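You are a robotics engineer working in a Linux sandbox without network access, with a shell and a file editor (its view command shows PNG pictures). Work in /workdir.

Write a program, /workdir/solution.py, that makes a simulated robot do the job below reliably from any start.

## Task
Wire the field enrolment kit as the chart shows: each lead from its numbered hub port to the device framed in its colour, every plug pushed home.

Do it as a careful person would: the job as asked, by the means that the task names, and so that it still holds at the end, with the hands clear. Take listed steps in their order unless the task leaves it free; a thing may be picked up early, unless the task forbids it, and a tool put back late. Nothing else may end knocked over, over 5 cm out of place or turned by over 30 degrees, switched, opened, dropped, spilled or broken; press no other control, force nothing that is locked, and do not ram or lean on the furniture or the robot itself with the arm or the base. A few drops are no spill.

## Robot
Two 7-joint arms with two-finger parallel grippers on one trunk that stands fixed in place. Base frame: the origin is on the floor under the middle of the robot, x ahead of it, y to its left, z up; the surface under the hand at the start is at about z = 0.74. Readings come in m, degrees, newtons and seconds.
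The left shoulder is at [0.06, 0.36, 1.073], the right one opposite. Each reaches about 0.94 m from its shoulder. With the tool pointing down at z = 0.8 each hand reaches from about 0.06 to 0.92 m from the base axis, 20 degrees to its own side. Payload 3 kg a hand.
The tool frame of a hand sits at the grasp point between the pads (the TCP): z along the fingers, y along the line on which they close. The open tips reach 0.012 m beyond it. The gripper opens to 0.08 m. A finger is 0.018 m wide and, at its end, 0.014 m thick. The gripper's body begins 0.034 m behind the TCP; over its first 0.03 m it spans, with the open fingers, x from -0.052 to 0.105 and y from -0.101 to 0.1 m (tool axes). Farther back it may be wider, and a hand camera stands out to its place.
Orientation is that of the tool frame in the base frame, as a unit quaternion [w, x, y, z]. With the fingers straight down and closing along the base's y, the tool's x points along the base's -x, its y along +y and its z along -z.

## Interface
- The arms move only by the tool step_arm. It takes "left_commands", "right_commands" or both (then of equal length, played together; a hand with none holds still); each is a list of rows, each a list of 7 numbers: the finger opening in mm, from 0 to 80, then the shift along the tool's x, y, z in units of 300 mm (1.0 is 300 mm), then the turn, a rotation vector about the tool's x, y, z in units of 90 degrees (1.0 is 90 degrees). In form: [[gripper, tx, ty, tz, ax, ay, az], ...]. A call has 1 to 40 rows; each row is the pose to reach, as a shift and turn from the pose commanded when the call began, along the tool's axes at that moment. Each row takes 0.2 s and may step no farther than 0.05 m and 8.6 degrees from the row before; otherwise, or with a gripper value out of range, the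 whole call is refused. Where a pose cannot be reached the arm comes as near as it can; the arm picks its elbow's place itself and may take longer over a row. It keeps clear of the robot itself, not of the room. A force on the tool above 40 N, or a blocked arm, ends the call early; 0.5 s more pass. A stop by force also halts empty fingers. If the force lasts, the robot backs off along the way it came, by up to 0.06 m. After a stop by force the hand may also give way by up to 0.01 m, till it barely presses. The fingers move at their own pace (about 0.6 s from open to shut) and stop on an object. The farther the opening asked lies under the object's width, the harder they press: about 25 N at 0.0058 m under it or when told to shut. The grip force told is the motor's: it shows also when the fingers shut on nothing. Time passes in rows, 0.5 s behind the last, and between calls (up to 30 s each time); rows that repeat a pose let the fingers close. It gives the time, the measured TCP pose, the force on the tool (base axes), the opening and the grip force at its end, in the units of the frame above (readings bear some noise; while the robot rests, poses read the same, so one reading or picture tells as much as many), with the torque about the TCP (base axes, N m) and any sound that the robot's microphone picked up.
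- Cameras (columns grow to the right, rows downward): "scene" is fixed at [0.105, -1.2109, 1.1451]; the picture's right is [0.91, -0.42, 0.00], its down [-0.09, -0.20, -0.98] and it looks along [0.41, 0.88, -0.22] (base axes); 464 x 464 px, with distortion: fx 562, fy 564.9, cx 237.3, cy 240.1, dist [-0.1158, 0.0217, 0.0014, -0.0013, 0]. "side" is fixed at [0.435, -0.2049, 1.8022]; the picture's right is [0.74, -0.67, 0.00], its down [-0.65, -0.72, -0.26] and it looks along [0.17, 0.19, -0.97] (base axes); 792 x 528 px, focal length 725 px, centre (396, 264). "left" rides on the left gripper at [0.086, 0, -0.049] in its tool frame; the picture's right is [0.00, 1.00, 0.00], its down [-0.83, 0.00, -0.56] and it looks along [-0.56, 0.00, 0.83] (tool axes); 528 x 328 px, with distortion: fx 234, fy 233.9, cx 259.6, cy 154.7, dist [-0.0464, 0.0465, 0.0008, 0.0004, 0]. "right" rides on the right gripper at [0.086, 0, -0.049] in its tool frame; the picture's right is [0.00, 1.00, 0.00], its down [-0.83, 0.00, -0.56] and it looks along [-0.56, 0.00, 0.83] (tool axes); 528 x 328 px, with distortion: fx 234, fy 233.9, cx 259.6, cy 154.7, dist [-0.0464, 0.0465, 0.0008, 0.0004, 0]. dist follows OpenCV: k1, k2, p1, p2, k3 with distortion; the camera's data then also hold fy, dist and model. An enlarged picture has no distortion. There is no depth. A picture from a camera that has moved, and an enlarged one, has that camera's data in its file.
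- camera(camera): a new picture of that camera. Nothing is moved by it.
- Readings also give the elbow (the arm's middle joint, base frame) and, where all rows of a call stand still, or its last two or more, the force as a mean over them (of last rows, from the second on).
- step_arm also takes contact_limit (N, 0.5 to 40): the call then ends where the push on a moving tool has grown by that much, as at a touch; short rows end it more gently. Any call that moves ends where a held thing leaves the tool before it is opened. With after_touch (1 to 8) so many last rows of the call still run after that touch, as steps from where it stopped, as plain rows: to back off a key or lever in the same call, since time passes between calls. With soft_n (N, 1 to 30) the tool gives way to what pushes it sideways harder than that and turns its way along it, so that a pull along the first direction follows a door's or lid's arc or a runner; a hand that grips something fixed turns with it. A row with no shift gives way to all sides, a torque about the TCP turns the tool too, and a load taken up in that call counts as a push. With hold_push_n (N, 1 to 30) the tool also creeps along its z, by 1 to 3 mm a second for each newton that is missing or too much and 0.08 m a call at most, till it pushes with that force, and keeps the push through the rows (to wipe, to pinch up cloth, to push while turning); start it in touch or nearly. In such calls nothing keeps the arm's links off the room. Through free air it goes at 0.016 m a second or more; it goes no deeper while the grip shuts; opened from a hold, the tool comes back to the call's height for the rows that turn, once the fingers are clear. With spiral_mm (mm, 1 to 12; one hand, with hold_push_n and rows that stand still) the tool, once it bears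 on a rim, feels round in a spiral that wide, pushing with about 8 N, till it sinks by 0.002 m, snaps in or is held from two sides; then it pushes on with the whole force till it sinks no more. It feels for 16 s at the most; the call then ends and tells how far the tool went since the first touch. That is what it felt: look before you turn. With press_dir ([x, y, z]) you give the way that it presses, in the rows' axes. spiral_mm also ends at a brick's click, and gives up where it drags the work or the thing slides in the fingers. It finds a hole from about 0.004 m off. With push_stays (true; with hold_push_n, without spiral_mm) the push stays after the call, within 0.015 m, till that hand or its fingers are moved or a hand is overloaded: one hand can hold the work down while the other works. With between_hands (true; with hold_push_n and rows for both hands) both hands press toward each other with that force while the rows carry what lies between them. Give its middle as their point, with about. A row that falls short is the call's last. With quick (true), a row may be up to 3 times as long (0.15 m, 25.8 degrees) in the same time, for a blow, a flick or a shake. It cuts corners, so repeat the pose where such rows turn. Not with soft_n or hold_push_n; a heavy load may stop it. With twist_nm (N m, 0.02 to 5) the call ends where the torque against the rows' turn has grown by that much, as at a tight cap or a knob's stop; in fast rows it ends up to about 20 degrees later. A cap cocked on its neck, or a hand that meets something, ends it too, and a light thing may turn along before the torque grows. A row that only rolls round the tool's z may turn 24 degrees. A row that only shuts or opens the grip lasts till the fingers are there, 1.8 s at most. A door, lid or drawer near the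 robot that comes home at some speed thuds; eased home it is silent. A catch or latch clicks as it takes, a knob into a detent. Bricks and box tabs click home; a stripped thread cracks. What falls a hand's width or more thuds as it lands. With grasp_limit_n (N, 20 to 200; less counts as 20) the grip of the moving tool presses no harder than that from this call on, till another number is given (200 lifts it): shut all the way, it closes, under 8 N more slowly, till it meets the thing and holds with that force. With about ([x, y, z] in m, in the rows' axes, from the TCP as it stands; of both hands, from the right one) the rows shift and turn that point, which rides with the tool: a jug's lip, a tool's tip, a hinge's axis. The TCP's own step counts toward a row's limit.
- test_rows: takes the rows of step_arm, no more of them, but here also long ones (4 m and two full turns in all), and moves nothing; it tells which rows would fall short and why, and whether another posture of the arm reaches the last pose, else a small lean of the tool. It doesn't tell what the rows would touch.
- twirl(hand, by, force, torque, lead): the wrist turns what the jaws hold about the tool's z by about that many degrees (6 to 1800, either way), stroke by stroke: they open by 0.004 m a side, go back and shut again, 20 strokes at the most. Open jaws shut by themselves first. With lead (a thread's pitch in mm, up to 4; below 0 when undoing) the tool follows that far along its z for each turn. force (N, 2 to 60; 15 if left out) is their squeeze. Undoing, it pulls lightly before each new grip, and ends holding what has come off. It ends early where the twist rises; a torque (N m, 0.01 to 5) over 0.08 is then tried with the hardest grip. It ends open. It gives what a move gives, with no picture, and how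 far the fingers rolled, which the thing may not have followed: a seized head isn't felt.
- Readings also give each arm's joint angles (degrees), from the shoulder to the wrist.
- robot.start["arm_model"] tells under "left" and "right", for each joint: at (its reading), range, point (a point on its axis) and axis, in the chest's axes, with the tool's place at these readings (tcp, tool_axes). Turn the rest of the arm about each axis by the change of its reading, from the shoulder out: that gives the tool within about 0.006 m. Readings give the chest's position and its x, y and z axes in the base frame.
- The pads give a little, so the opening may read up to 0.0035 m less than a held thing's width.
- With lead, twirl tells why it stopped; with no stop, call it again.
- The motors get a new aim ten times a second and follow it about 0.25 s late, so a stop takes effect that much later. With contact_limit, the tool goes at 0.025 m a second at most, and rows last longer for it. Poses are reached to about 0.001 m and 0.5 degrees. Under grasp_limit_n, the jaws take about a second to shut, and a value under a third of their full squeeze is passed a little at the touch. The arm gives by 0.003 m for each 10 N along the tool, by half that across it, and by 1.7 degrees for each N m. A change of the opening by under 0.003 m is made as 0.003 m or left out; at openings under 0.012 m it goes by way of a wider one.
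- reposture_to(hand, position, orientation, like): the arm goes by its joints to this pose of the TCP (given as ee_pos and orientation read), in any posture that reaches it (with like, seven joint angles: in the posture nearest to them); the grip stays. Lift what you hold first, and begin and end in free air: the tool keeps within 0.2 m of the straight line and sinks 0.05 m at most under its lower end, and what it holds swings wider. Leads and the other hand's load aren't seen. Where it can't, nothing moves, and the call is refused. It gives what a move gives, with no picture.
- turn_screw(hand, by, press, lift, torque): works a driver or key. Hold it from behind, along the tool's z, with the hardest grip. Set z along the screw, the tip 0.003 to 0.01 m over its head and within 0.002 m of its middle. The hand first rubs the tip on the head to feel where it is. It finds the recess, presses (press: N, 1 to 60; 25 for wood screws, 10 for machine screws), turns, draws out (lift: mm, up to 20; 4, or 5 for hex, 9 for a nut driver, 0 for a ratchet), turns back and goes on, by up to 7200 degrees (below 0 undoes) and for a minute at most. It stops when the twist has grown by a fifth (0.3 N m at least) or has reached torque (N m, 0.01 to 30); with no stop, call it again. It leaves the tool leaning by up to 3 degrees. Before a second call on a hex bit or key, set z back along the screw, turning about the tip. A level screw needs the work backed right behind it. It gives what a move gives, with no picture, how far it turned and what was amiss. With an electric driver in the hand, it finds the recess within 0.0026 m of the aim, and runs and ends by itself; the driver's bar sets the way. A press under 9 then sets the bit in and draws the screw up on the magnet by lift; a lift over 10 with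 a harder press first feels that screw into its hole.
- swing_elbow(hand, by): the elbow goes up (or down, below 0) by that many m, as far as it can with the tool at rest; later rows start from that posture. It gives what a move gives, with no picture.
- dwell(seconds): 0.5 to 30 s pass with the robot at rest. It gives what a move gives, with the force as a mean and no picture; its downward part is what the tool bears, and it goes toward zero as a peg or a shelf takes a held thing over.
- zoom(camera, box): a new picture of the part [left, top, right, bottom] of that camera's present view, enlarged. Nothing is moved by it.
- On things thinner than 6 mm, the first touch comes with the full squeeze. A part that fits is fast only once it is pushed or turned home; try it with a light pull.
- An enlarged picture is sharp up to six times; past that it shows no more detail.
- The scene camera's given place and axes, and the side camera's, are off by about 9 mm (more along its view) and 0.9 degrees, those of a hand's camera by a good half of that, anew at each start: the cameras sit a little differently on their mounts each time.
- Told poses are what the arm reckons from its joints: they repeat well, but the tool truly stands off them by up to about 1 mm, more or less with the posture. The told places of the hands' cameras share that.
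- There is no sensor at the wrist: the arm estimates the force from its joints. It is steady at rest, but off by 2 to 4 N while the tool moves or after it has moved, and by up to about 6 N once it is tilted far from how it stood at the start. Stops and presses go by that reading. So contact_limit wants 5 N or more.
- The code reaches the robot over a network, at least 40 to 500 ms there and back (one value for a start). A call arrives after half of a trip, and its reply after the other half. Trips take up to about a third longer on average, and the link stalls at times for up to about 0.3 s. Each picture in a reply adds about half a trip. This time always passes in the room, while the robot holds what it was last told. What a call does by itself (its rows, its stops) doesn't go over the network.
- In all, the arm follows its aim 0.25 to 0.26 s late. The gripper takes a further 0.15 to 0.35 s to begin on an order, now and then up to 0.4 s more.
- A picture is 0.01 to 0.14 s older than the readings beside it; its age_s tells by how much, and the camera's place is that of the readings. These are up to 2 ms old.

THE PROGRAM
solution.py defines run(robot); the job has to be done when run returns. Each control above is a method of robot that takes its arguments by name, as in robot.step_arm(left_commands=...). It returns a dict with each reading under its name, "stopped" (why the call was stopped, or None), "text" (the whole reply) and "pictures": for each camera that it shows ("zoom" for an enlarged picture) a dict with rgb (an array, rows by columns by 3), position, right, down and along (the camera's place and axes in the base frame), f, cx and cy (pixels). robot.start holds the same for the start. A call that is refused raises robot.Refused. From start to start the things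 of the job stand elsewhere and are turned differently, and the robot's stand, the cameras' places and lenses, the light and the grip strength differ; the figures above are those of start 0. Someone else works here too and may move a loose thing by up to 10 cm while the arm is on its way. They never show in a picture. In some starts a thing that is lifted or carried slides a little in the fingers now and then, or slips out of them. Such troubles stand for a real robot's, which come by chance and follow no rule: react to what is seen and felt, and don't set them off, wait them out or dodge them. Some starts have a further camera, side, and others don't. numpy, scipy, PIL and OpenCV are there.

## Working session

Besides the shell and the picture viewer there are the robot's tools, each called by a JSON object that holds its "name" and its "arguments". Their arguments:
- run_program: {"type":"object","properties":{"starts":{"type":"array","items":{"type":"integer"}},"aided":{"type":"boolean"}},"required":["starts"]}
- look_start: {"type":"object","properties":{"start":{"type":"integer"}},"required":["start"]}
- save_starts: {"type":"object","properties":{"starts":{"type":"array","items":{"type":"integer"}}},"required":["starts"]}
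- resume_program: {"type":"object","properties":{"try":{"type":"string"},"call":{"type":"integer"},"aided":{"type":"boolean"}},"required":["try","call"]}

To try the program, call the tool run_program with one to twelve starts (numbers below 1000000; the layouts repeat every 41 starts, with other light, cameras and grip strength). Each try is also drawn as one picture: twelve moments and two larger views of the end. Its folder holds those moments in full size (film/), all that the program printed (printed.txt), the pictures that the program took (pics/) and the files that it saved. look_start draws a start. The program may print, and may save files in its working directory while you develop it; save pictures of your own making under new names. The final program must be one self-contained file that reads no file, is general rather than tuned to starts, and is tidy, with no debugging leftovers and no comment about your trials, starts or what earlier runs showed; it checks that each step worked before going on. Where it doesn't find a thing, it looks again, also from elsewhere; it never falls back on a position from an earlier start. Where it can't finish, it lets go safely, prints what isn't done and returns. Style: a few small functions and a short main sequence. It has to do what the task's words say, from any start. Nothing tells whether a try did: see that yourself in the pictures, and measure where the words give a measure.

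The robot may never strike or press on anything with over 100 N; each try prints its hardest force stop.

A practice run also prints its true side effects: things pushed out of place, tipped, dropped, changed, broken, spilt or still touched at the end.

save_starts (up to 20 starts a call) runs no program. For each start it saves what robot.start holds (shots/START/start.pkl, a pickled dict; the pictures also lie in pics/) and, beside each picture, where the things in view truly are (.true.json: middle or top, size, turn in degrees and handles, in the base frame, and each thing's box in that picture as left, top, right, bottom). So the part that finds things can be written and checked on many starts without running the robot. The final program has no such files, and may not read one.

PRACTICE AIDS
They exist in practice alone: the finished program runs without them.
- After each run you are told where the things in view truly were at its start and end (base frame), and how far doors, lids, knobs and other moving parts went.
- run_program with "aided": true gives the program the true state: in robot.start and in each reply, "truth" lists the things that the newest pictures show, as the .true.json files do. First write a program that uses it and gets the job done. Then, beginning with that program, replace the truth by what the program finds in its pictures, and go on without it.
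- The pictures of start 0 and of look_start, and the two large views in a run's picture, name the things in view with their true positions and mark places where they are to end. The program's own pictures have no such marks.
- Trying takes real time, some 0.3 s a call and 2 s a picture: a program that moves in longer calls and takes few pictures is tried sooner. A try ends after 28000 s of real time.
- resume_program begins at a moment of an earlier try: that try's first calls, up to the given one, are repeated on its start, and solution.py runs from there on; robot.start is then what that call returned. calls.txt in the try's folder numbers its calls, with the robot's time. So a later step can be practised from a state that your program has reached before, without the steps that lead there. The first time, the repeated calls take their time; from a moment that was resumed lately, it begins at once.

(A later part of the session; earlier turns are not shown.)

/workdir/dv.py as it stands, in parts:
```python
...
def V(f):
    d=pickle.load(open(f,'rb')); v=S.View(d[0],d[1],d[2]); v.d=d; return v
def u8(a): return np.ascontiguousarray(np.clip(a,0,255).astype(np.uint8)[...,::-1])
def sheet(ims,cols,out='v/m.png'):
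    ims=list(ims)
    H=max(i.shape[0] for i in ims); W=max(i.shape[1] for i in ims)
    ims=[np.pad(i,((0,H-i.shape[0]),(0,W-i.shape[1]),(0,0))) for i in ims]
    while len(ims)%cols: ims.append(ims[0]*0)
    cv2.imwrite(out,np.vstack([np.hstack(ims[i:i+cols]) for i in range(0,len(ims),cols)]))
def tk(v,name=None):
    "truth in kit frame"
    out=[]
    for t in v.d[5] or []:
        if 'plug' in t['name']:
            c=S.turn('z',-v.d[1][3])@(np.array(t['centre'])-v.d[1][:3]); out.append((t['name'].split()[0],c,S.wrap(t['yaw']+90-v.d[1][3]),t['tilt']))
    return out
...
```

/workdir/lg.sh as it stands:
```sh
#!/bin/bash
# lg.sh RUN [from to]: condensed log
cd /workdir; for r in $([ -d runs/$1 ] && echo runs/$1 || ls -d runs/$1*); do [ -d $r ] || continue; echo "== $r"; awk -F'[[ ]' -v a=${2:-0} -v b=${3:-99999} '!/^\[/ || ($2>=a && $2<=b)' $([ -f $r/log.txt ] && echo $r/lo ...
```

```bash
cd /workdir && W=170 ./lg.sh 035_start78 660 746; ls runs/035_start78 | tr '\n' ' ' | cut -c1-3000 | grep -o "p6[5-9][0-9]_[a-z_]*\|p7[0-4][0-9]_[a-z_]*" | tr '\n' ' '; cat dv.py
```

```text
== runs/035_start78
[660 3048] unwind right J[63,-37,-96,124,-44,60,-9] J[0,-22,0,142,0,60,0]
[665 3060] survey -> 8: whi(-113 -423 -75 0.90) pur(-130 -100 -66 0.77)
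[665 3060] work_order -> gre
[665 3060] handle gre(-182 -37 -91 1.00) hub l (-181.6 -31 17.8 -91 14 0) b6 s0 c0.08 
[668 3070] look_closely -> gre(-182 -36 -94 1.00)
[668 3070] pick l (-181.9 -30 17.8 -94 14 0) b6 s0 c0.05
[671 3077] l to (-181.9 -30 17.8 -94 14 0) at (-181.5 -30.2 18 -94 14 0.3) F [2. 1. 1.] op 22.1 
[672 3085] l to (-181.8 -30.1 17.9) at (-181.2 -30.2 18 -94 14 0.3) F [3. 1. 1.] op 16.1 
[672 3085] pick -> ok
[672 3085] plug_in ('green', 'hub')
[674 3112] see_held -> lift 0.5 tilt 0
[676 3133] l to (-21 0 52 0 14 0) at (-33.2 0.4 51.5 0.1 13.8 -0) F [-2. 2. -1.] op 16.1 STOP
[677 3141] l to (-28.4) at (-28.6 0.3 51.4 -0.1 13.7 0) F [-2. 2. -0.] op 16.1 
[678 3149] l to (-22.6) at (-26 0.2 51.5 -0.1 13.4 0.1) F [-11. 4. 1.] op 16.1 
[679 3156] l to (-18.7) at (-23.6 0 51.6 -0.1 13.3 0.2) F [-15. 5. 2.] op 16.1 
[680 3164] l to (-15.1) at (-23.3 0 51.6 -0.2 13.1 0.1) F [-22. 5. 4.] op 16.1 
[681 3171] l to (-13.9) at (-22.7 0.1 51.7 -0.1 13.1 0.2) F [-24. 7. 4.] op 16.1 
[682 3179] l to (-12.7) at (-22.7 0.1 51.7 -0.2 13 0.3) F [-27. 7. 5.] op 16.1 
[684 3197] see_held -> lift -0.5 tilt 1
[686 3219] l to (-21 0 52.1 0 14 0) at (-26.8 0.2 51.5 -0.1 13.9 -0.1) F [ 1. 1. -1.] op 16.1 STOP
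[687 3247] > the left tool went since the first touch: [0.0026, 0.001, 0.0016]
[687 3247] > stopped in row 10 (left hand): it sank and bears again, or is held from two sides; the commanded pose is now the measured one
[687 3247] l to (-26.8 0.2 51.5) at (-24.3 1 53.1 -1.8 12.3 0.9) F [ 2. 0. -2.] op 16.1 STOP
[688 3249] l to (-19.5) at (-24.2 1 53.2 -1.7 12 1.1) F [-10. 3. 2.] op 16.1 
[689 3253] l to (-18.2) at (-24.2 0.9 53.3 -1.8 11.8 1.1) F [-15. 4. 4.] op 16.1 
[690 3256] l to (-16.9) at (-22.6 0.8 53 -1.7 11.7 1.2) F [-13. 4. 3.] op 16.1 
[691 3259] l to (-14.1) at (-22.4 0.8 53.1 -1.8 11.6 1.2) F [-18. 4. 4.] op 16.1 
[692 3261] l to (-13) at (-22.3 0.7 53.1 -1.8 11.5 1.2) F [-21. 5. 5.] op 16.1 
[693 3264] l to (-12.3) at (-21.8 0.5 53.5 -1.7 11.3 1.3) F [-22. 5. 5.] op 16.1 
[694 3266] l to (-11.5) at (-21.8 0.5 53.5 -1.7 11.3 1.3) F [-24. 5. 5.] op 16.1 
[695 3275] plug_in -> False
[695 3275] lay_down gre(-182 -36 -94 1.00)
[695 3275] free_spot -> ('gre(-217 -30 -87 0.00)', False)
[696 3307] l to (-217.3 -23.7 67.6 -87.1 14 0) at (-216.9 -24.5 68 -86.9 14.3 -0.1) F [ 3. 1. -0.] op 16.1 
[697 3321] l to (-217.1 -24 17.6) at (-218 -23.8 18.2 -86.9 13.9 0.2) F [1. 1. 0.] op 16.1 STOP
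[707 3348] survey -> 8: red(-191 508 87 0.95) gre(-240 481 118 0.98) gre(-217 -34 -69 1.00)
[707 3348] work_order -> gre
[707 3348] handle gre(-217 -34 -69 1.00) hub r (-219.5 -28.1 14.8 -69 14 0) b6 s0 c-0.00 
[709 3353] look_closely -> gre(-217 -33 -68 1.00)
[709 3353] pick r (-218.9 -27.8 14.8 -68 14 0) b6 s0 c-0.00
[712 3362] r to (-218.9 -27.8 14.8 -68 14 0) at (-218.9 -27.6 15.2 -68.2 14 -0.1) F [-1. -1. -2.] op 22.6 
[713 3364] r to (-218.9 -27.7 15) at (-218.9 -27.4 15.1 -68.2 14 -0.1) F [-1. -0. -2.] op 16.1 
[713 3364] pick -> ok
[713 3364] plug_in ('green', 'hub')
[715 3385] see_held -> lift 0 tilt 0
[717 3400] r to (-21 0 49.6 0 14 0) at (-27.7 0.5 50 -0 13.8 -0.2) F [-1. 1. -1.] op 16.1 STOP
[718 3404] r to (-22.9) at (-27.1 0.4 50 -0 13.4 -0.2) F [-13. -2. 2.] op 16.1 
[719 3408] r to (-21.1) at (-25.8 0.5 50 -0 13.6 -0.3) F [-15. -2. 2.] op 16.1 
[720 3412] r to (-18.6) at (-24.5 0.5 50 0.1 13.4 -0.4) F [-17. -1. 3.] op 16.1 
[721 3414] r to (-16.1) at (-24.5 0.5 49.9 0.2 13.4 -0.5) F [-23. -3. 4.] op 16.1 
[722 3418] r to (-15.1) at (-22.4 0.4 49.8 0.3 13.6 -0.5) F [-22. -3. 4.] op 16.1 
[723 3420] r to (-12.4) at (-22.3 0.3 49.9 0.4 13.2 -0.6) F [-29. -4. 6.] op 16.1 
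[725 3431] see_held -> lift 0 tilt 0
[727 3444] r to (-21 0 49.6 0 14 0) at (-27.4 0.5 49.4 0.1 14.1 0.2) F [-3. -0. -2.] op 16.1 STOP
[728 3475] > the right tool went since the first touch: [0.0012, -0.0009, -0.0002]
[728 3475] > stopped in row 10 (right hand): it sank and bears again, or is held from two sides; the commanded pose is now the measured one
[728 3475] r to (-27.4 0.5 49.4) at (-26.1 -0.4 49.4 1.3 14.4 -0.5) F [ 1. 0. -2.] op 16.1 STOP
[729 3478] r to (-21.3) at (-26 -0.4 49.7 1.3 13.9 -0.7) F [-12. -1. 1.] op 16.1 
[730 3482] r to (-20) at (-24.9 -0.2 49.8 1.4 13.8 -0.7) F [-15. -1. 2.] op 16.1 
[731 3486] r to (-17.7) at (-23.2 -0.2 49.7 1.5 13.7 -0.6) F [-15. -1. 1.] op 16.1 
[732 3487] r to (-14.8) at (-22.9 -0.2 49.7 1.5 13.7 -0.8) F [-20. -1. 3.] op 16.1 
[733 3491] r to (-13.5) at (-22.4 -0.4 49.7 1.6 13.5 -0.8) F [-25. -3. 6.] op 16.1 
[734 3493] r to (-12.4) at (-22.4 -0.4 49.7 1.6 13.5 -0.8) F [-27. -2. 7.] op 16.1 
[735 3503] plug_in -> False
[735 3503] lay_down gre(-217 -33 -68 1.00)
[735 3504] free_spot -> ('gre(-208 0 -68 0.00)', False)
[736 3538] r to (-210.2 5.6 45.1 -68 14 0) at (-210.5 5.6 45.1 -67.9 14.2 -0.1) F [ 0. 1. -3.] op 16.1 
[737 3548] r to (-210.4 5.6 15.1) at (-210.7 5.8 15.5 -67.8 14 -0.1) F [-1. -1. -1.] op 16.1 
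p658_survey p662_survey p665_survey p668_look_closely p674_regauge p684_regauge p702_survey p704_survey p707_survey p709_look_closely import pickle, numpy as np, cv2, glob
import solution as S
def V(f):
    d=pickle.load(open(f,'rb')); v=S.View(d[0],d[1],d[2]); v.d=d; return v
def u8(a): return np.ascontiguousarray(np.clip(a,0,255).astype(np.uint8)[...,::-1])
def sheet(ims,cols,out='v/m.png'):
    ims=list(ims)
    H=max(i.shape[0] for i in ims); W=max(i.shape[1] for i in ims)
    ims=[np.pad(i,((0,H-i.shape[0]),(0,W-i.shape[1]),(0,0))) for i in ims]
    while len(ims)%cols: ims.append(ims[0]*0)
    cv2.imwrite(out,np.vstack([np.hstack(ims[i:i+cols]) for i in range(0,len(ims),cols)]))
def tk(v,name=None):
    "truth in kit frame"
    out=[]
    for t in v.d[5] or []:
        if 'plug' in t['name']:
            c=S.turn('z',-v.d[1][3])@(np.array(t['centre'])-v.d[1][:3]); out.append((t['name'].split()[0],c,S.wrap(t['yaw']+90-v.d[1][3]),t['tilt']))
    return out
class FakeRobot:
    def __init__(s,n=0): s.start=pickle.load(open('shots/%d/start.pkl'%n,'rb'))
def load(run,n,start=None):
    "job and scene at survey n"
    run=sorted(glob.glob('runs/%s*'%run))[0]; start=int(run.split('start')[1])%41 if start is None else start
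    num=lambda f:int(f.split('/')[-1][1:].split('_')[0].split('.')[0])
    st=pickle.load(open(run+'/s%03d.pkl'%n,'rb')); r=FakeRobot(start); hands=[]
    for name,frame,mount in st['hands']:
        h=S.Hand(r,name); h.mount=mount; h.set_frame(frame); hands.append(h)
    job=S.Job(hands,st['chart'],{c:y for (c,e),y in st['sockets'].items() if e=='device'}); job.filled=set(st['done']); job.pushed_home=set(st['done'])
    prev=max([num(f) for f in glob.glob(run+'/s[0-9]*.pkl') if num(f)<n],default=-1)
    views=[V(p) for p in sorted(glob.glob(run+'/p*_survey.pkl'),key=num) if prev<num(p)<=n]
    sc=S.Scene()
    for v in views: sc.add(v)
    return job,sc,views
```

```bash
cd /workdir && python3 - <<'E'
from dv import *
R='runs/035_start78/'
fs=sorted(glob.glob(R+'p*_regauge.pkl')+glob.glob(R+'p*_look_closely.pkl'),key=lambda f:int(f.split('/p')[1].split('_')[0]))
fs=[f for f in fs if 660<int(f.split('/p')[1].split('_')[0])<800]
ims=[]
for f in fs[:9]:
    v=V(f); ims.append(u8(v.rgb))
    print(f,[t for t in v.d[5] if 'green plug' in t['name']][-1:] if f==fs[1] else [(c.round(4),round(y),t) for n,c,y,t in tk(v) if n=='green'])
print(ims[0].shape)
sheet([cv2.resize(i,(528,328)) for i in ims],3)
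E
```

```text
runs/035_start78/p668_look_closely.pkl [(array([-0.2438,  0.5034,  0.0053]), 101, 90), (array([-0.1828, -0.0346,  0.0053]), -94, 90)]
runs/035_start78/p674_regauge.pkl [{'name': 'green plug', 'centre': [0.489, -0.05, 0.779], 'size': [0.017, 0.011, 0.049], 'yaw': -91.0, 'tilt': 90, 'foot_top_z': [0.773, 0.785]}]
runs/035_start78/p684_regauge.pkl [(array([-0.2348,  0.4504,  0.0053]), 97, 90), (array([-0.0458, -0.0007,  0.0403]), 0, 93)]
runs/035_start78/p709_look_closely.pkl [(array([-0.2398,  0.48  ,  0.006 ]), 120, 89), (array([-0.2178, -0.033 ,  0.005 ]), -70, 90)]
runs/035_start78/p715_regauge.pkl [(array([-0.2328,  0.463 ,  0.005 ]), 98, 90), (array([-0.0468, -0.    ,  0.04  ]), 0, 90)]
runs/035_start78/p725_regauge.pkl [(array([-0.2308,  0.452 ,  0.005 ]), 97, 90), (array([-0.0468, -0.    ,  0.04  ]), 0, 90)]
runs/035_start78/p750_look_closely.pkl [(array([-0.2318,  0.4684,  0.0063]), 118, 89), (array([-0.2058, -0.0036,  0.0053]), -40, 90)]
runs/035_start78/p756_regauge.pkl [(array([-0.2228,  0.4644,  0.0063]), 102, 89), (array([-0.0468,  0.0003,  0.0403]), -1, 90)]
runs/035_start78/p766_regauge.pkl [(array([-0.2198,  0.4554,  0.0063]), 99, 89), (array([-0.0478,  0.0003,  0.0393]), 0, 90)]
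(328, 528, 3)
```

View /workdir/v/m.png

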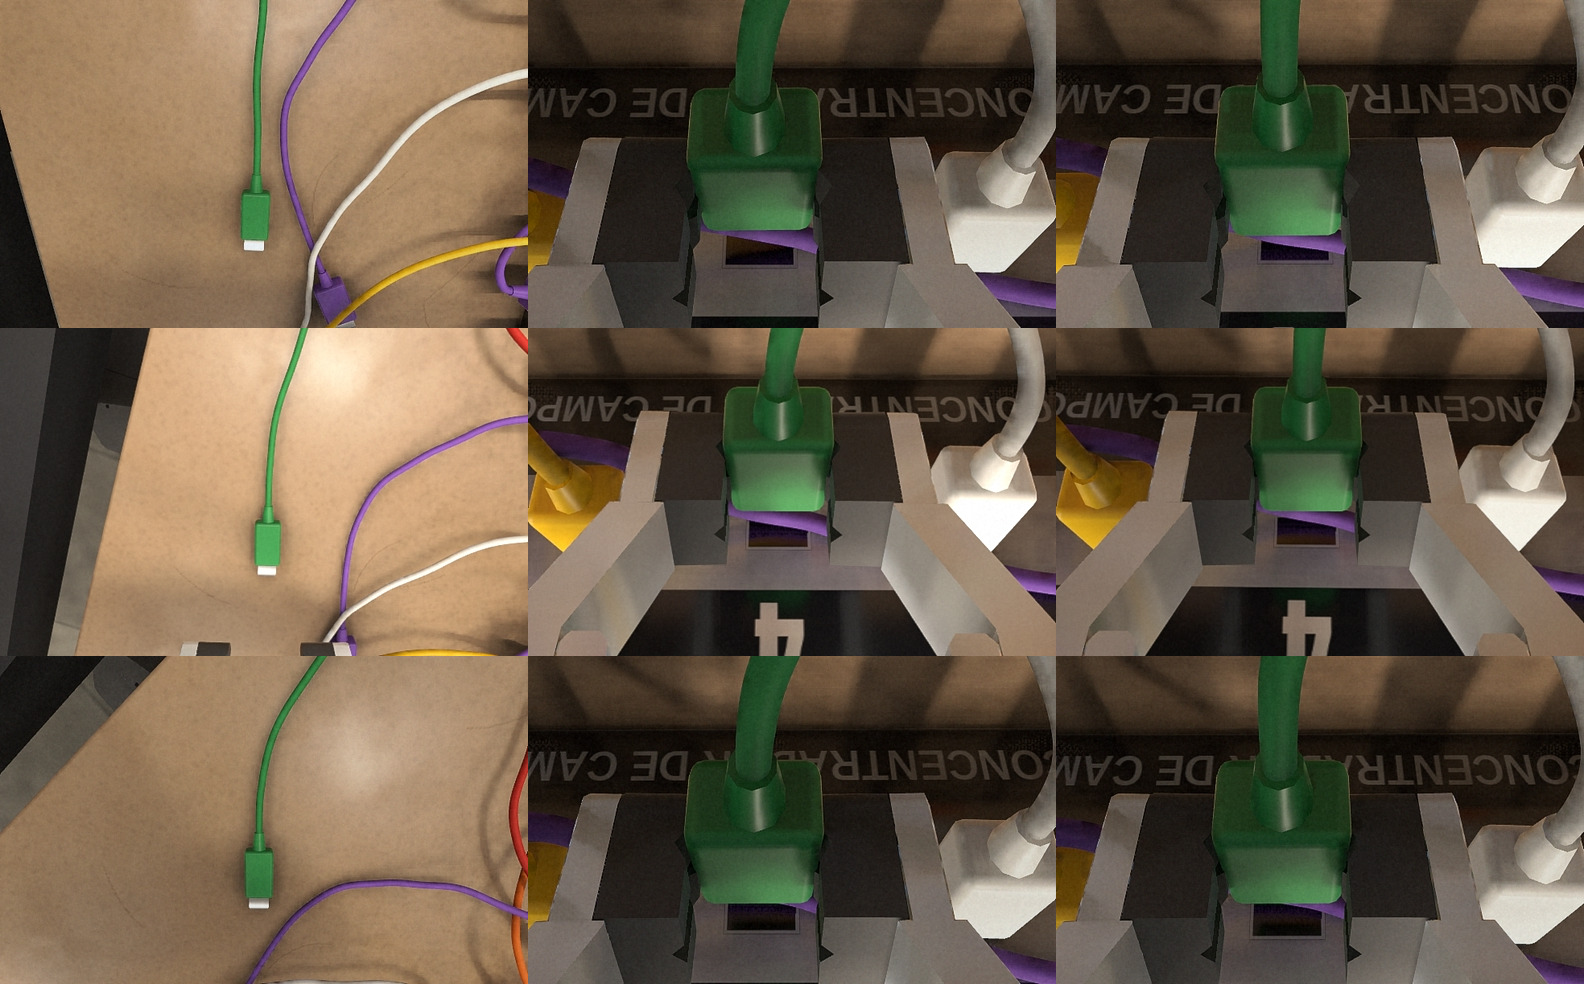

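```bash
cd /workdir && W=190 ./lg.sh 035_start78 545 582; python3 ends.py 0.75 035_start78:548 035_start78:580 035_start78:665 035_start78:935 035_start78:1013 035_start78:1083
```

```text
== runs/035_start78
[548 2426] survey -> 11: ora(-79 554 85 0.99) whi(-100 44 80 0.80) ora(-163 33 -64 0.90) red(-193 501 81 0.98)
[548 2426] work_order -> ora yel whi gre
[548 2427] handle ora(-163 33 -64 0.90) hub l (-165.3 38.4 17.8 -64 14 0) b6 s0 c0.12 
[551 2439] unwind left J[-118,47,88,123,-53,67,-4] J[0,-22,0,142,0,61,0]
[555 2447] look_closely -> ora(-162 30 -65 0.84)
[555 2448] pick l (-164.9 35.8 17.8 -65 14 0) b6 s0 c0.14
[558 2455] l to (-164.9 35.8 17.8 -65 14 0) at (-164.9 35.6 18.2 -64.9 14.2 -0.3) F [2. 0. 2.] op 21.6 
[559 2466] l to (-164.9 35.7 18) at (-164.9 35.7 18.3 -65.2 14.1 -0) F [ 2. -0. 2.] op 16.1 
[559 2466] pick -> ok
[559 2466] plug_in ('orange', 'hub')
[561 2499] see_held -> lift -0.7 tilt 1
[563 2524] l to (-21 76 53.2 0 14.1 0) at (-26.4 74.9 53 -0.2 14.4 0) F [ 1. -1. -0.] op 16.1 STOP
[564 2532] l to (-21.6) at (-23.7 76.1 52.8 -0.1 13.9 0.2) F [-6. 2. -1.] op 16.1 
[565 2540] l to (-17.6) at (-22 76.1 52.8 -0.1 13.8 0.2) F [-11. 3. 0.] op 16.1 
[566 2551] l to (-14.7) at (-20.3 76.2 52.9 -0.1 13.7 0.2) F [-13. 2. 0.] op 16.1 
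[567 2565] > heard: snap
[567 2565] l to (-11.8) at (-17.2 76 52.8 -0.1 13.7 0.2) F [-13. 3. 0.] op 16.1 
[568 2575] l to (-17.2) at (-17.2 76.1 52.7 0 14.1 0.1) F [-1. -0. -4.] op 16.1 
[570 2595] plug_in -> True
[571 2607] > stopped in row 4 (left hand): the force on the tool passed its limit at 50 N (the readings are from after the stop); the commanded pose is now the mea
[571 2607] l to (-165 290 280 0 -15 0) at (-55.3 73.6 138.8 -2.3 11.2 -2) F [ 0. -10. -6.] op 56.4 STOP
[572 2613] > stopped in row 4 (left hand): the force on the tool passed its limit at 53 N (the readings are from after the stop); the commanded pose is now the mea
[572 2613] l to (-200 73.6 270 0 0 0) at (-82.6 65.3 169.4 -3.1 9.9 -3.8) F [1. 2. 0.] op 79.7 STOP
[573 2618] unwind left J[77,17,-35,137,11,20,31] J[0,-22,0,142,0,60,0]
[580 2636] survey -> 10: ora(-84 533 71 0.96) yel(-117 -2 75 0.88) pur(-128 -88 -81 0.91)
[580 2636] work_order -> yel whi gre
[580 2636] handle yel(-117 -2 75 0.88) hub r (-118.6 -7.5 17.8 75 14 0) b6 s0 c0.18 
[582 2642] look_closely -> yel(-118 -1 73 0.98)
[582 2642] pick r (-120.1 -6.7 17.8 73 14 0) b6 s0 c0.19
```

View /workdir/v/m.png

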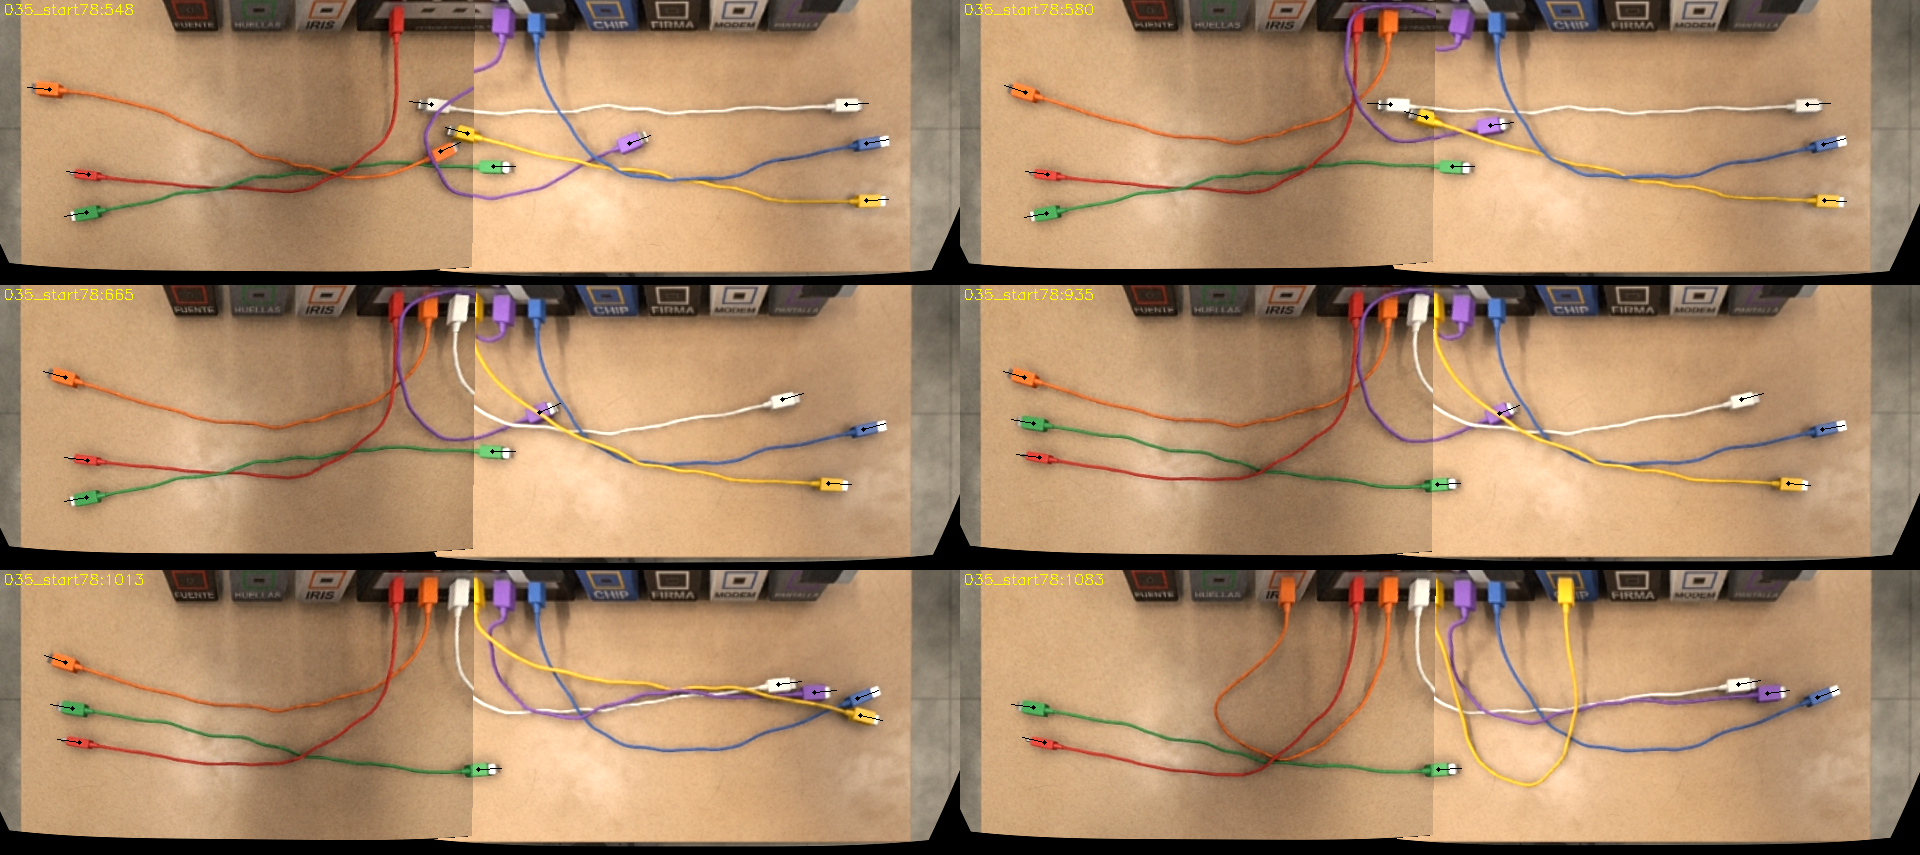

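```bash
cd /workdir && W=220 ./lg.sh 035_start78 0 60 | grep -v " to (" ; W=220 ./lg.sh 035_start78 108 207
```

```text
== runs/035_start78
[13 27] calibrate -> ('left', True, array([ 0.5348, -0.0503, 0.7397, 0.0057]), array([ 0.0029, -0.0017, 0.0106, -0.3843, -0.0779, 0.2434]))
[24 49] calibrate -> ('right', True, array([ 0.5348, -0.05 , 0.74 , 0.0045]), array([-0.0001, -0.0016, -0.0102, -0.3747, -0.1585, -0.1777]))
[26 53] read_chart -> ['red', 'orange', 'white', 'green', 'yellow', 'purple', 'blue']
[30 61] find_devices -> {'white': -277.5, 'blue': -357.3, 'orange': 197.5, 'yellow': -197.7, 'red': 360.4, 'green': 278.5, 'purple': -437.1}
[37 79] survey -> 14: whi(-72 206 86 0.89) ora(-106 361 95 1.00) blu(-150 345 97 0.98) yel(-153 270 90 1.00) red(-177 194 90 1.00) pur(-214 307 83 1.00) gre(-268 178 98 1.00) ora(-21 -178 -80 0.84) whi(-83 -337 -90 0.90)
[37 79] work_order -> ora blu yel gre pur whi red
[37 82] free_spot -> ('pur(-127 -371 -83 0.00)', 'dry')
[37 82] handle pur(-292 -231 -97 1.00) device l (-291.4 -224.5 15.6 -97 23 0) b7 s0 c1.48 ASIDE
[39 93] > left hand out of reach, approached as far as the arm can: row 24 (row 24: the arm would meet the other arm; short by 0.022 m and 2 degrees)
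[41 99] unwind left J[37,50,49,89,-41,75,2] J[1,-22,-1,142,0,61,0]
[42 102] > left hand out of reach, approached as far as the arm can: row 17 (row 17: the arm would meet the other arm; short by 0.022 m and 3 degrees)
[44 105] look_closely -> pur(-292 -231 -97 1.00)
[44 106] pick l (-291.4 -224.5 15.6 -97 23 0) b7 s0 c1.48
[48 111] pick -> ok
[48 111] lay_down pur(-292 -231 -97 1.00)
[48 113] free_spot -> ('pur(-127 -371 -83 0.00)', False)
[60 191] survey -> 14: pur(-226 162 90 0.99) gre(-267 175 106 0.99) pur(-124 -372 -83 1.00)
[60 192] work_order -> ora blu yel gre pur whi red
[60 193] free_spot -> ('gre(-262 490 96 0.00)', 'dry')
[60 193] handle gre(-267 175 106 0.99) device r (-265.7 169.2 14.8 106 14 0) b6 s0 c0.09 ASIDE
== runs/035_start78
[108 441] survey -> 14: red(-191 476 86 0.96) red(-193 -66 -95 0.97)
[108 441] work_order -> ora blu pur yel whi gre red
[108 444] free_spot -> ('yel(-226 -520 -95 0.00)', 'dry')
[108 444] handle yel(-154 -273 -92 0.93) device r (-153.8 -266.7 17.8 -92 14 0) b6 s0 c0.11 ASIDE
[110 451] look_closely -> yel(-154 -273 -89 1.00)
[110 451] pick r (-154.1 -267.3 17.8 -89 14 0) b6 s0 c0.14
[113 462] r to (-154.1 -267.3 17.8 -89 14 0) at (-153.8 -267.5 17.6 -89 14 0) F [-2. 1. -3.] op 22.1 
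[114 468] r to (-154 -267.4 17.7) at (-153.9 -267.4 17.8 -89 14 0) F [-2. 1. -2.] op 16.1 
[114 468] pick -> ok
[114 468] lay_down yel(-154 -273 -89 1.00)
[114 469] free_spot -> ('yel(-226 -520 -95 0.00)', False)
[115 528] r to (-225.5 -514 47.8 -95.2 14 0) at (-225.2 -513.8 47.5 -94.9 13.9 0.3) F [-1. 0. -3.] op 16.1 
[116 537] r to (-225.3 -513.9 17.8) at (-225.5 -513.9 18.1 -95 13.9 0) F [-3. 1. -1.] op 16.1 
[118 541] > right hand out of reach, approached as far as the arm can: row 2 (row 2: the arm would meet the robot's body; short by 0.007 m and 0 degrees)
[120 549] unwind right J[-149,-11,106,168,-54,0,106] J[0,-22,0,142,0,61,0]
[127 569] survey -> 14: yel(-157 19 85 1.00) yel(-225 -520 -93 0.99)
[127 569] work_order -> ora blu pur yel whi gre red
[127 570] free_spot -> ('pur(-127 -520 -82 0.00)', 'dry')
[127 570] pull_apart (('purple', 'device'), ('green', 'device'))
[129 578] look_closely -> gre(-262 490 94 1.00)
[129 578] pick r (-261.2 483.4 15.6 94 23 0) b7 s0 c0.09
[132 583] r to (-261.2 483.4 15.6 94 23 0) at (-261.6 483.4 15.4 94 23 0) F [-1. 1. -0.] op 22.6 
[133 586] r to (-261.3 483.4 15.5) at (-260.7 483 15.3 94 23 0) F [-2. 1. -0.] op 16.1 
[133 586] pick -> ok
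[133 586] handle pur(-125 -369 -80 0.99) device l (-127 -359 15.8 -80 28 0) b10 s0 c1.73 ASIDE
[134 608] > left hand out of reach, approached as far as the arm can: row 14 (row 14: the arm would meet the other arm; short by 0.006 m and 0 degrees)
[135 614] > left hand out of reach, approached as far as the arm can: row 3 (row 3: the arm would meet the other arm; short by 0.011 m and 4 degrees)
[136 629] unwind left J[-83,12,111,152,-20,29,2] J[0,-22,0,141,0,61,0]
[137 641] > left hand out of reach, approached as far as the arm can: row 11 (row 11: the arm would meet the other arm; short by 0.033 m and 4 degrees)
[137 641] look_closely -> pur(-125 -369 -80 0.99) SURVEY
[137 641] pick l (-127 -359 15.8 -80 28 0) b10 s0 c1.73
[138 644] > left hand out of reach, approached as far as the arm can: row 2 (row 2: the arm would meet the other arm; short by 0.016 m and 6 degrees)
[139 653] unwind left J[145,-65,-87,126,-72,74,47] J[0,-22,0,142,0,60,0]
[140 666] > left hand out of reach, approached as far as the arm can: row 10 (row 10: the arm would meet the other arm; short by 0.011 m and 1 degrees)
[141 668] > left hand out of reach, approached as far as the arm can: row 2 (row 2: the arm would meet the other arm; short by 0.017 m and 6 degrees)
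[142 678] unwind left J[138,-54,-88,131,-71,60,51] J[0,-22,0,142,0,60,0]
[143 692] > left hand out of reach, approached as far as the arm can: row 10 (row 10: the arm would meet the other arm; short by 0.011 m and 1 degrees)
[143 692] pick -> MISS
[145 696] > right hand out of reach, approached as far as the arm can: row 1 (row 1: the arm would meet the other arm; short by 0.029 m and 0 degrees)
[146 698] > right hand out of reach, approached as far as the arm can: row 1 (row 1: the arm would meet the other arm; short by 0.045 m and 0 degrees)
[147 699] > left hand out of reach, approached as far as the arm can: row 2 (row 2: the arm would meet the other arm; short by 0.019 m and 7 degrees)
[148 703] unwind left J[138,-56,-87,132,-73,61,52] J[0,-22,0,142,0,60,0]
[151 710] > right hand out of reach, approached as far as the arm can: row 4 (row 4: the arm would meet the other arm; short by 0.011 m and 1 degrees)
[152 711] > right hand out of reach, approached as far as the arm can: row 1 (row 1: the arm would meet the other arm; short by 0.017 m and 0 degrees)
[152 712] unwind right J[71,48,3,82,7,30,-23] J[71,48,3,82,7,30,-23]
[153 714] > right hand out of reach, approached as far as the arm can: row 2 (row 2: the arm would meet the other arm; short by 0.045 m and 6 degrees)
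[154 715] > left hand out of reach, approached as far as the arm can: row 2 (row 2: the arm would meet the other arm; short by 0.043 m and 1 degrees)
[155 716] > right hand out of reach, approached as far as the arm can: row 2 (row 2: the arm would meet the other arm; short by 0.037 m and 7 degrees)
[156 717] > right hand out of reach, approached as far as the arm can: row 1 (row 1: the arm would meet the other arm; short by 0.017 m and 0 degrees)
[157 721] unwind right J[71,48,3,82,7,30,-23] J[0,-22,1,142,0,61,0]
[167 747] survey -> 14: 
[167 747] work_order -> ora blu pur yel whi gre red
[167 748] free_spot -> ('pur(-136 -520 -83 0.00)', 'dry')
[167 748] pull_apart (('purple', 'device'), ('green', 'device'))
[169 757] look_closely -> gre(-262 491 93 0.99)
[169 757] pick r (-261.1 480.7 14.8 93 14 0) b10 s0 c0.17
[172 762] r to (-261.1 480.7 14.8 93 14 0) at (-261.4 481 14.6 92.9 14 0.1) F [-2. 1. 0.] op 21.8 
[173 763] r to (-261.2 480.8 14.7) at (-260.9 481 14.8 93.4 14 0.1) F [-2. 1. -1.] op 16.1 
[173 763] pick -> ok
[173 763] handle pur(-126 -367 -83 1.00) device l (-126.9 -358.2 15.9 -83 32 0) b9 s0 c1.78 ASIDE
[174 780] > left hand out of reach, approached as far as the arm can: row 15 (row 15: the arm would meet the other arm; short by 0.033 m and 3 degrees)
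[174 780] > stopped in row 16 (left hand): the arm was blocked (arm near the other arm); the commanded pose is now the measured one
[174 780] l to (-133.7 -303.2 130.1 -83 10 0) at (-97.9 174.1 176.5 -45.2 5.2 0.1) F [ 1. -0. -0.] op 25.2 STOP
[175 785] > left hand out of reach, approached as far as the arm can: row 2 (row 2: the arm would meet the other arm; short by 0.01 m and 3 degrees)
[176 794] unwind left J[126,61,-94,144,74,66,-62] J[0,-22,0,141,0,61,0]
[177 807] > left hand out of reach, approached as far as the arm can: row 12 (row 12: the arm would meet the other arm; short by 0.041 m and 5 degrees)
[177 807] look_closely -> pur(-126 -367 -83 1.00) SURVEY
[177 807] pick l (-126.9 -358.2 15.9 -83 32 0) b9 s0 c1.78
[178 810] > left hand out of reach, approached as far as the arm can: row 2 (row 2: the arm would meet the other arm; short by 0.01 m and 4 degrees)
[179 818] unwind left J[-62,-28,108,125,38,45,-26] J[0,-22,0,142,0,60,0]
[180 826] > left hand out of reach, approached as far as the arm can: row 9 (row 9: the arm would meet the other arm; short by 0.012 m and 1 degrees)
[181 828] > left hand out of reach, approached as far as the arm can: row 2 (row 2: the arm would meet the other arm; short by 0.023 m and 8 degrees)
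[182 834] unwind left J[19,-5,21,143,2,28,4] J[0,-22,0,142,0,60,0]
[183 843] > left hand out of reach, approached as far as the arm can: row 9 (row 9: the arm would meet the other arm; short by 0.012 m and 1 degrees)
[183 843] pick -> MISS
[185 846] > right hand out of reach, approached as far as the arm can: row 1 (row 1: the arm would meet the other arm; short by 0.03 m and 0 degrees)
[186 848] > right hand out of reach, approached as far as the arm can: row 1 (row 1: the arm would meet the other arm; short by 0.034 m and 0 degrees)
[187 849] > left hand out of reach, approached as far as the arm can: row 2 (row 2: the arm would meet the other arm; short by 0.038 m and 8 degrees)
[188 849] > left hand out of reach, approached as far as the arm can: row 2 (row 2: the arm would meet the other arm; short by 0.023 m and 8 degrees)
[189 851] unwind left J[19,-5,21,143,2,28,4] J[0,-22,0,142,0,60,0]
[192 858] > right hand out of reach, approached as far as the arm can: row 4 (row 4: the arm would meet the other arm; short by 0.011 m and 1 degrees)
[193 859] > right hand out of reach, approached as far as the arm can: row 1 (row 1: the arm would meet the other arm; short by 0.018 m and 0 degrees)
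[194 865] unwind right J[73,51,1,74,4,43,-19] J[0,-22,0,142,0,61,0]
[207 897] survey -> 14: 
[207 897] work_order -> ora blu pur yel whi gre red
[207 898] free_spot -> ('blu(-154 -475 -90 0.00)', 'dry')
[207 898] handle blu(-110 -197 -92 0.96) device r (-109.5 -191.4 17.8 -92 14 0) b6 s0 c0.05 ASIDE
```

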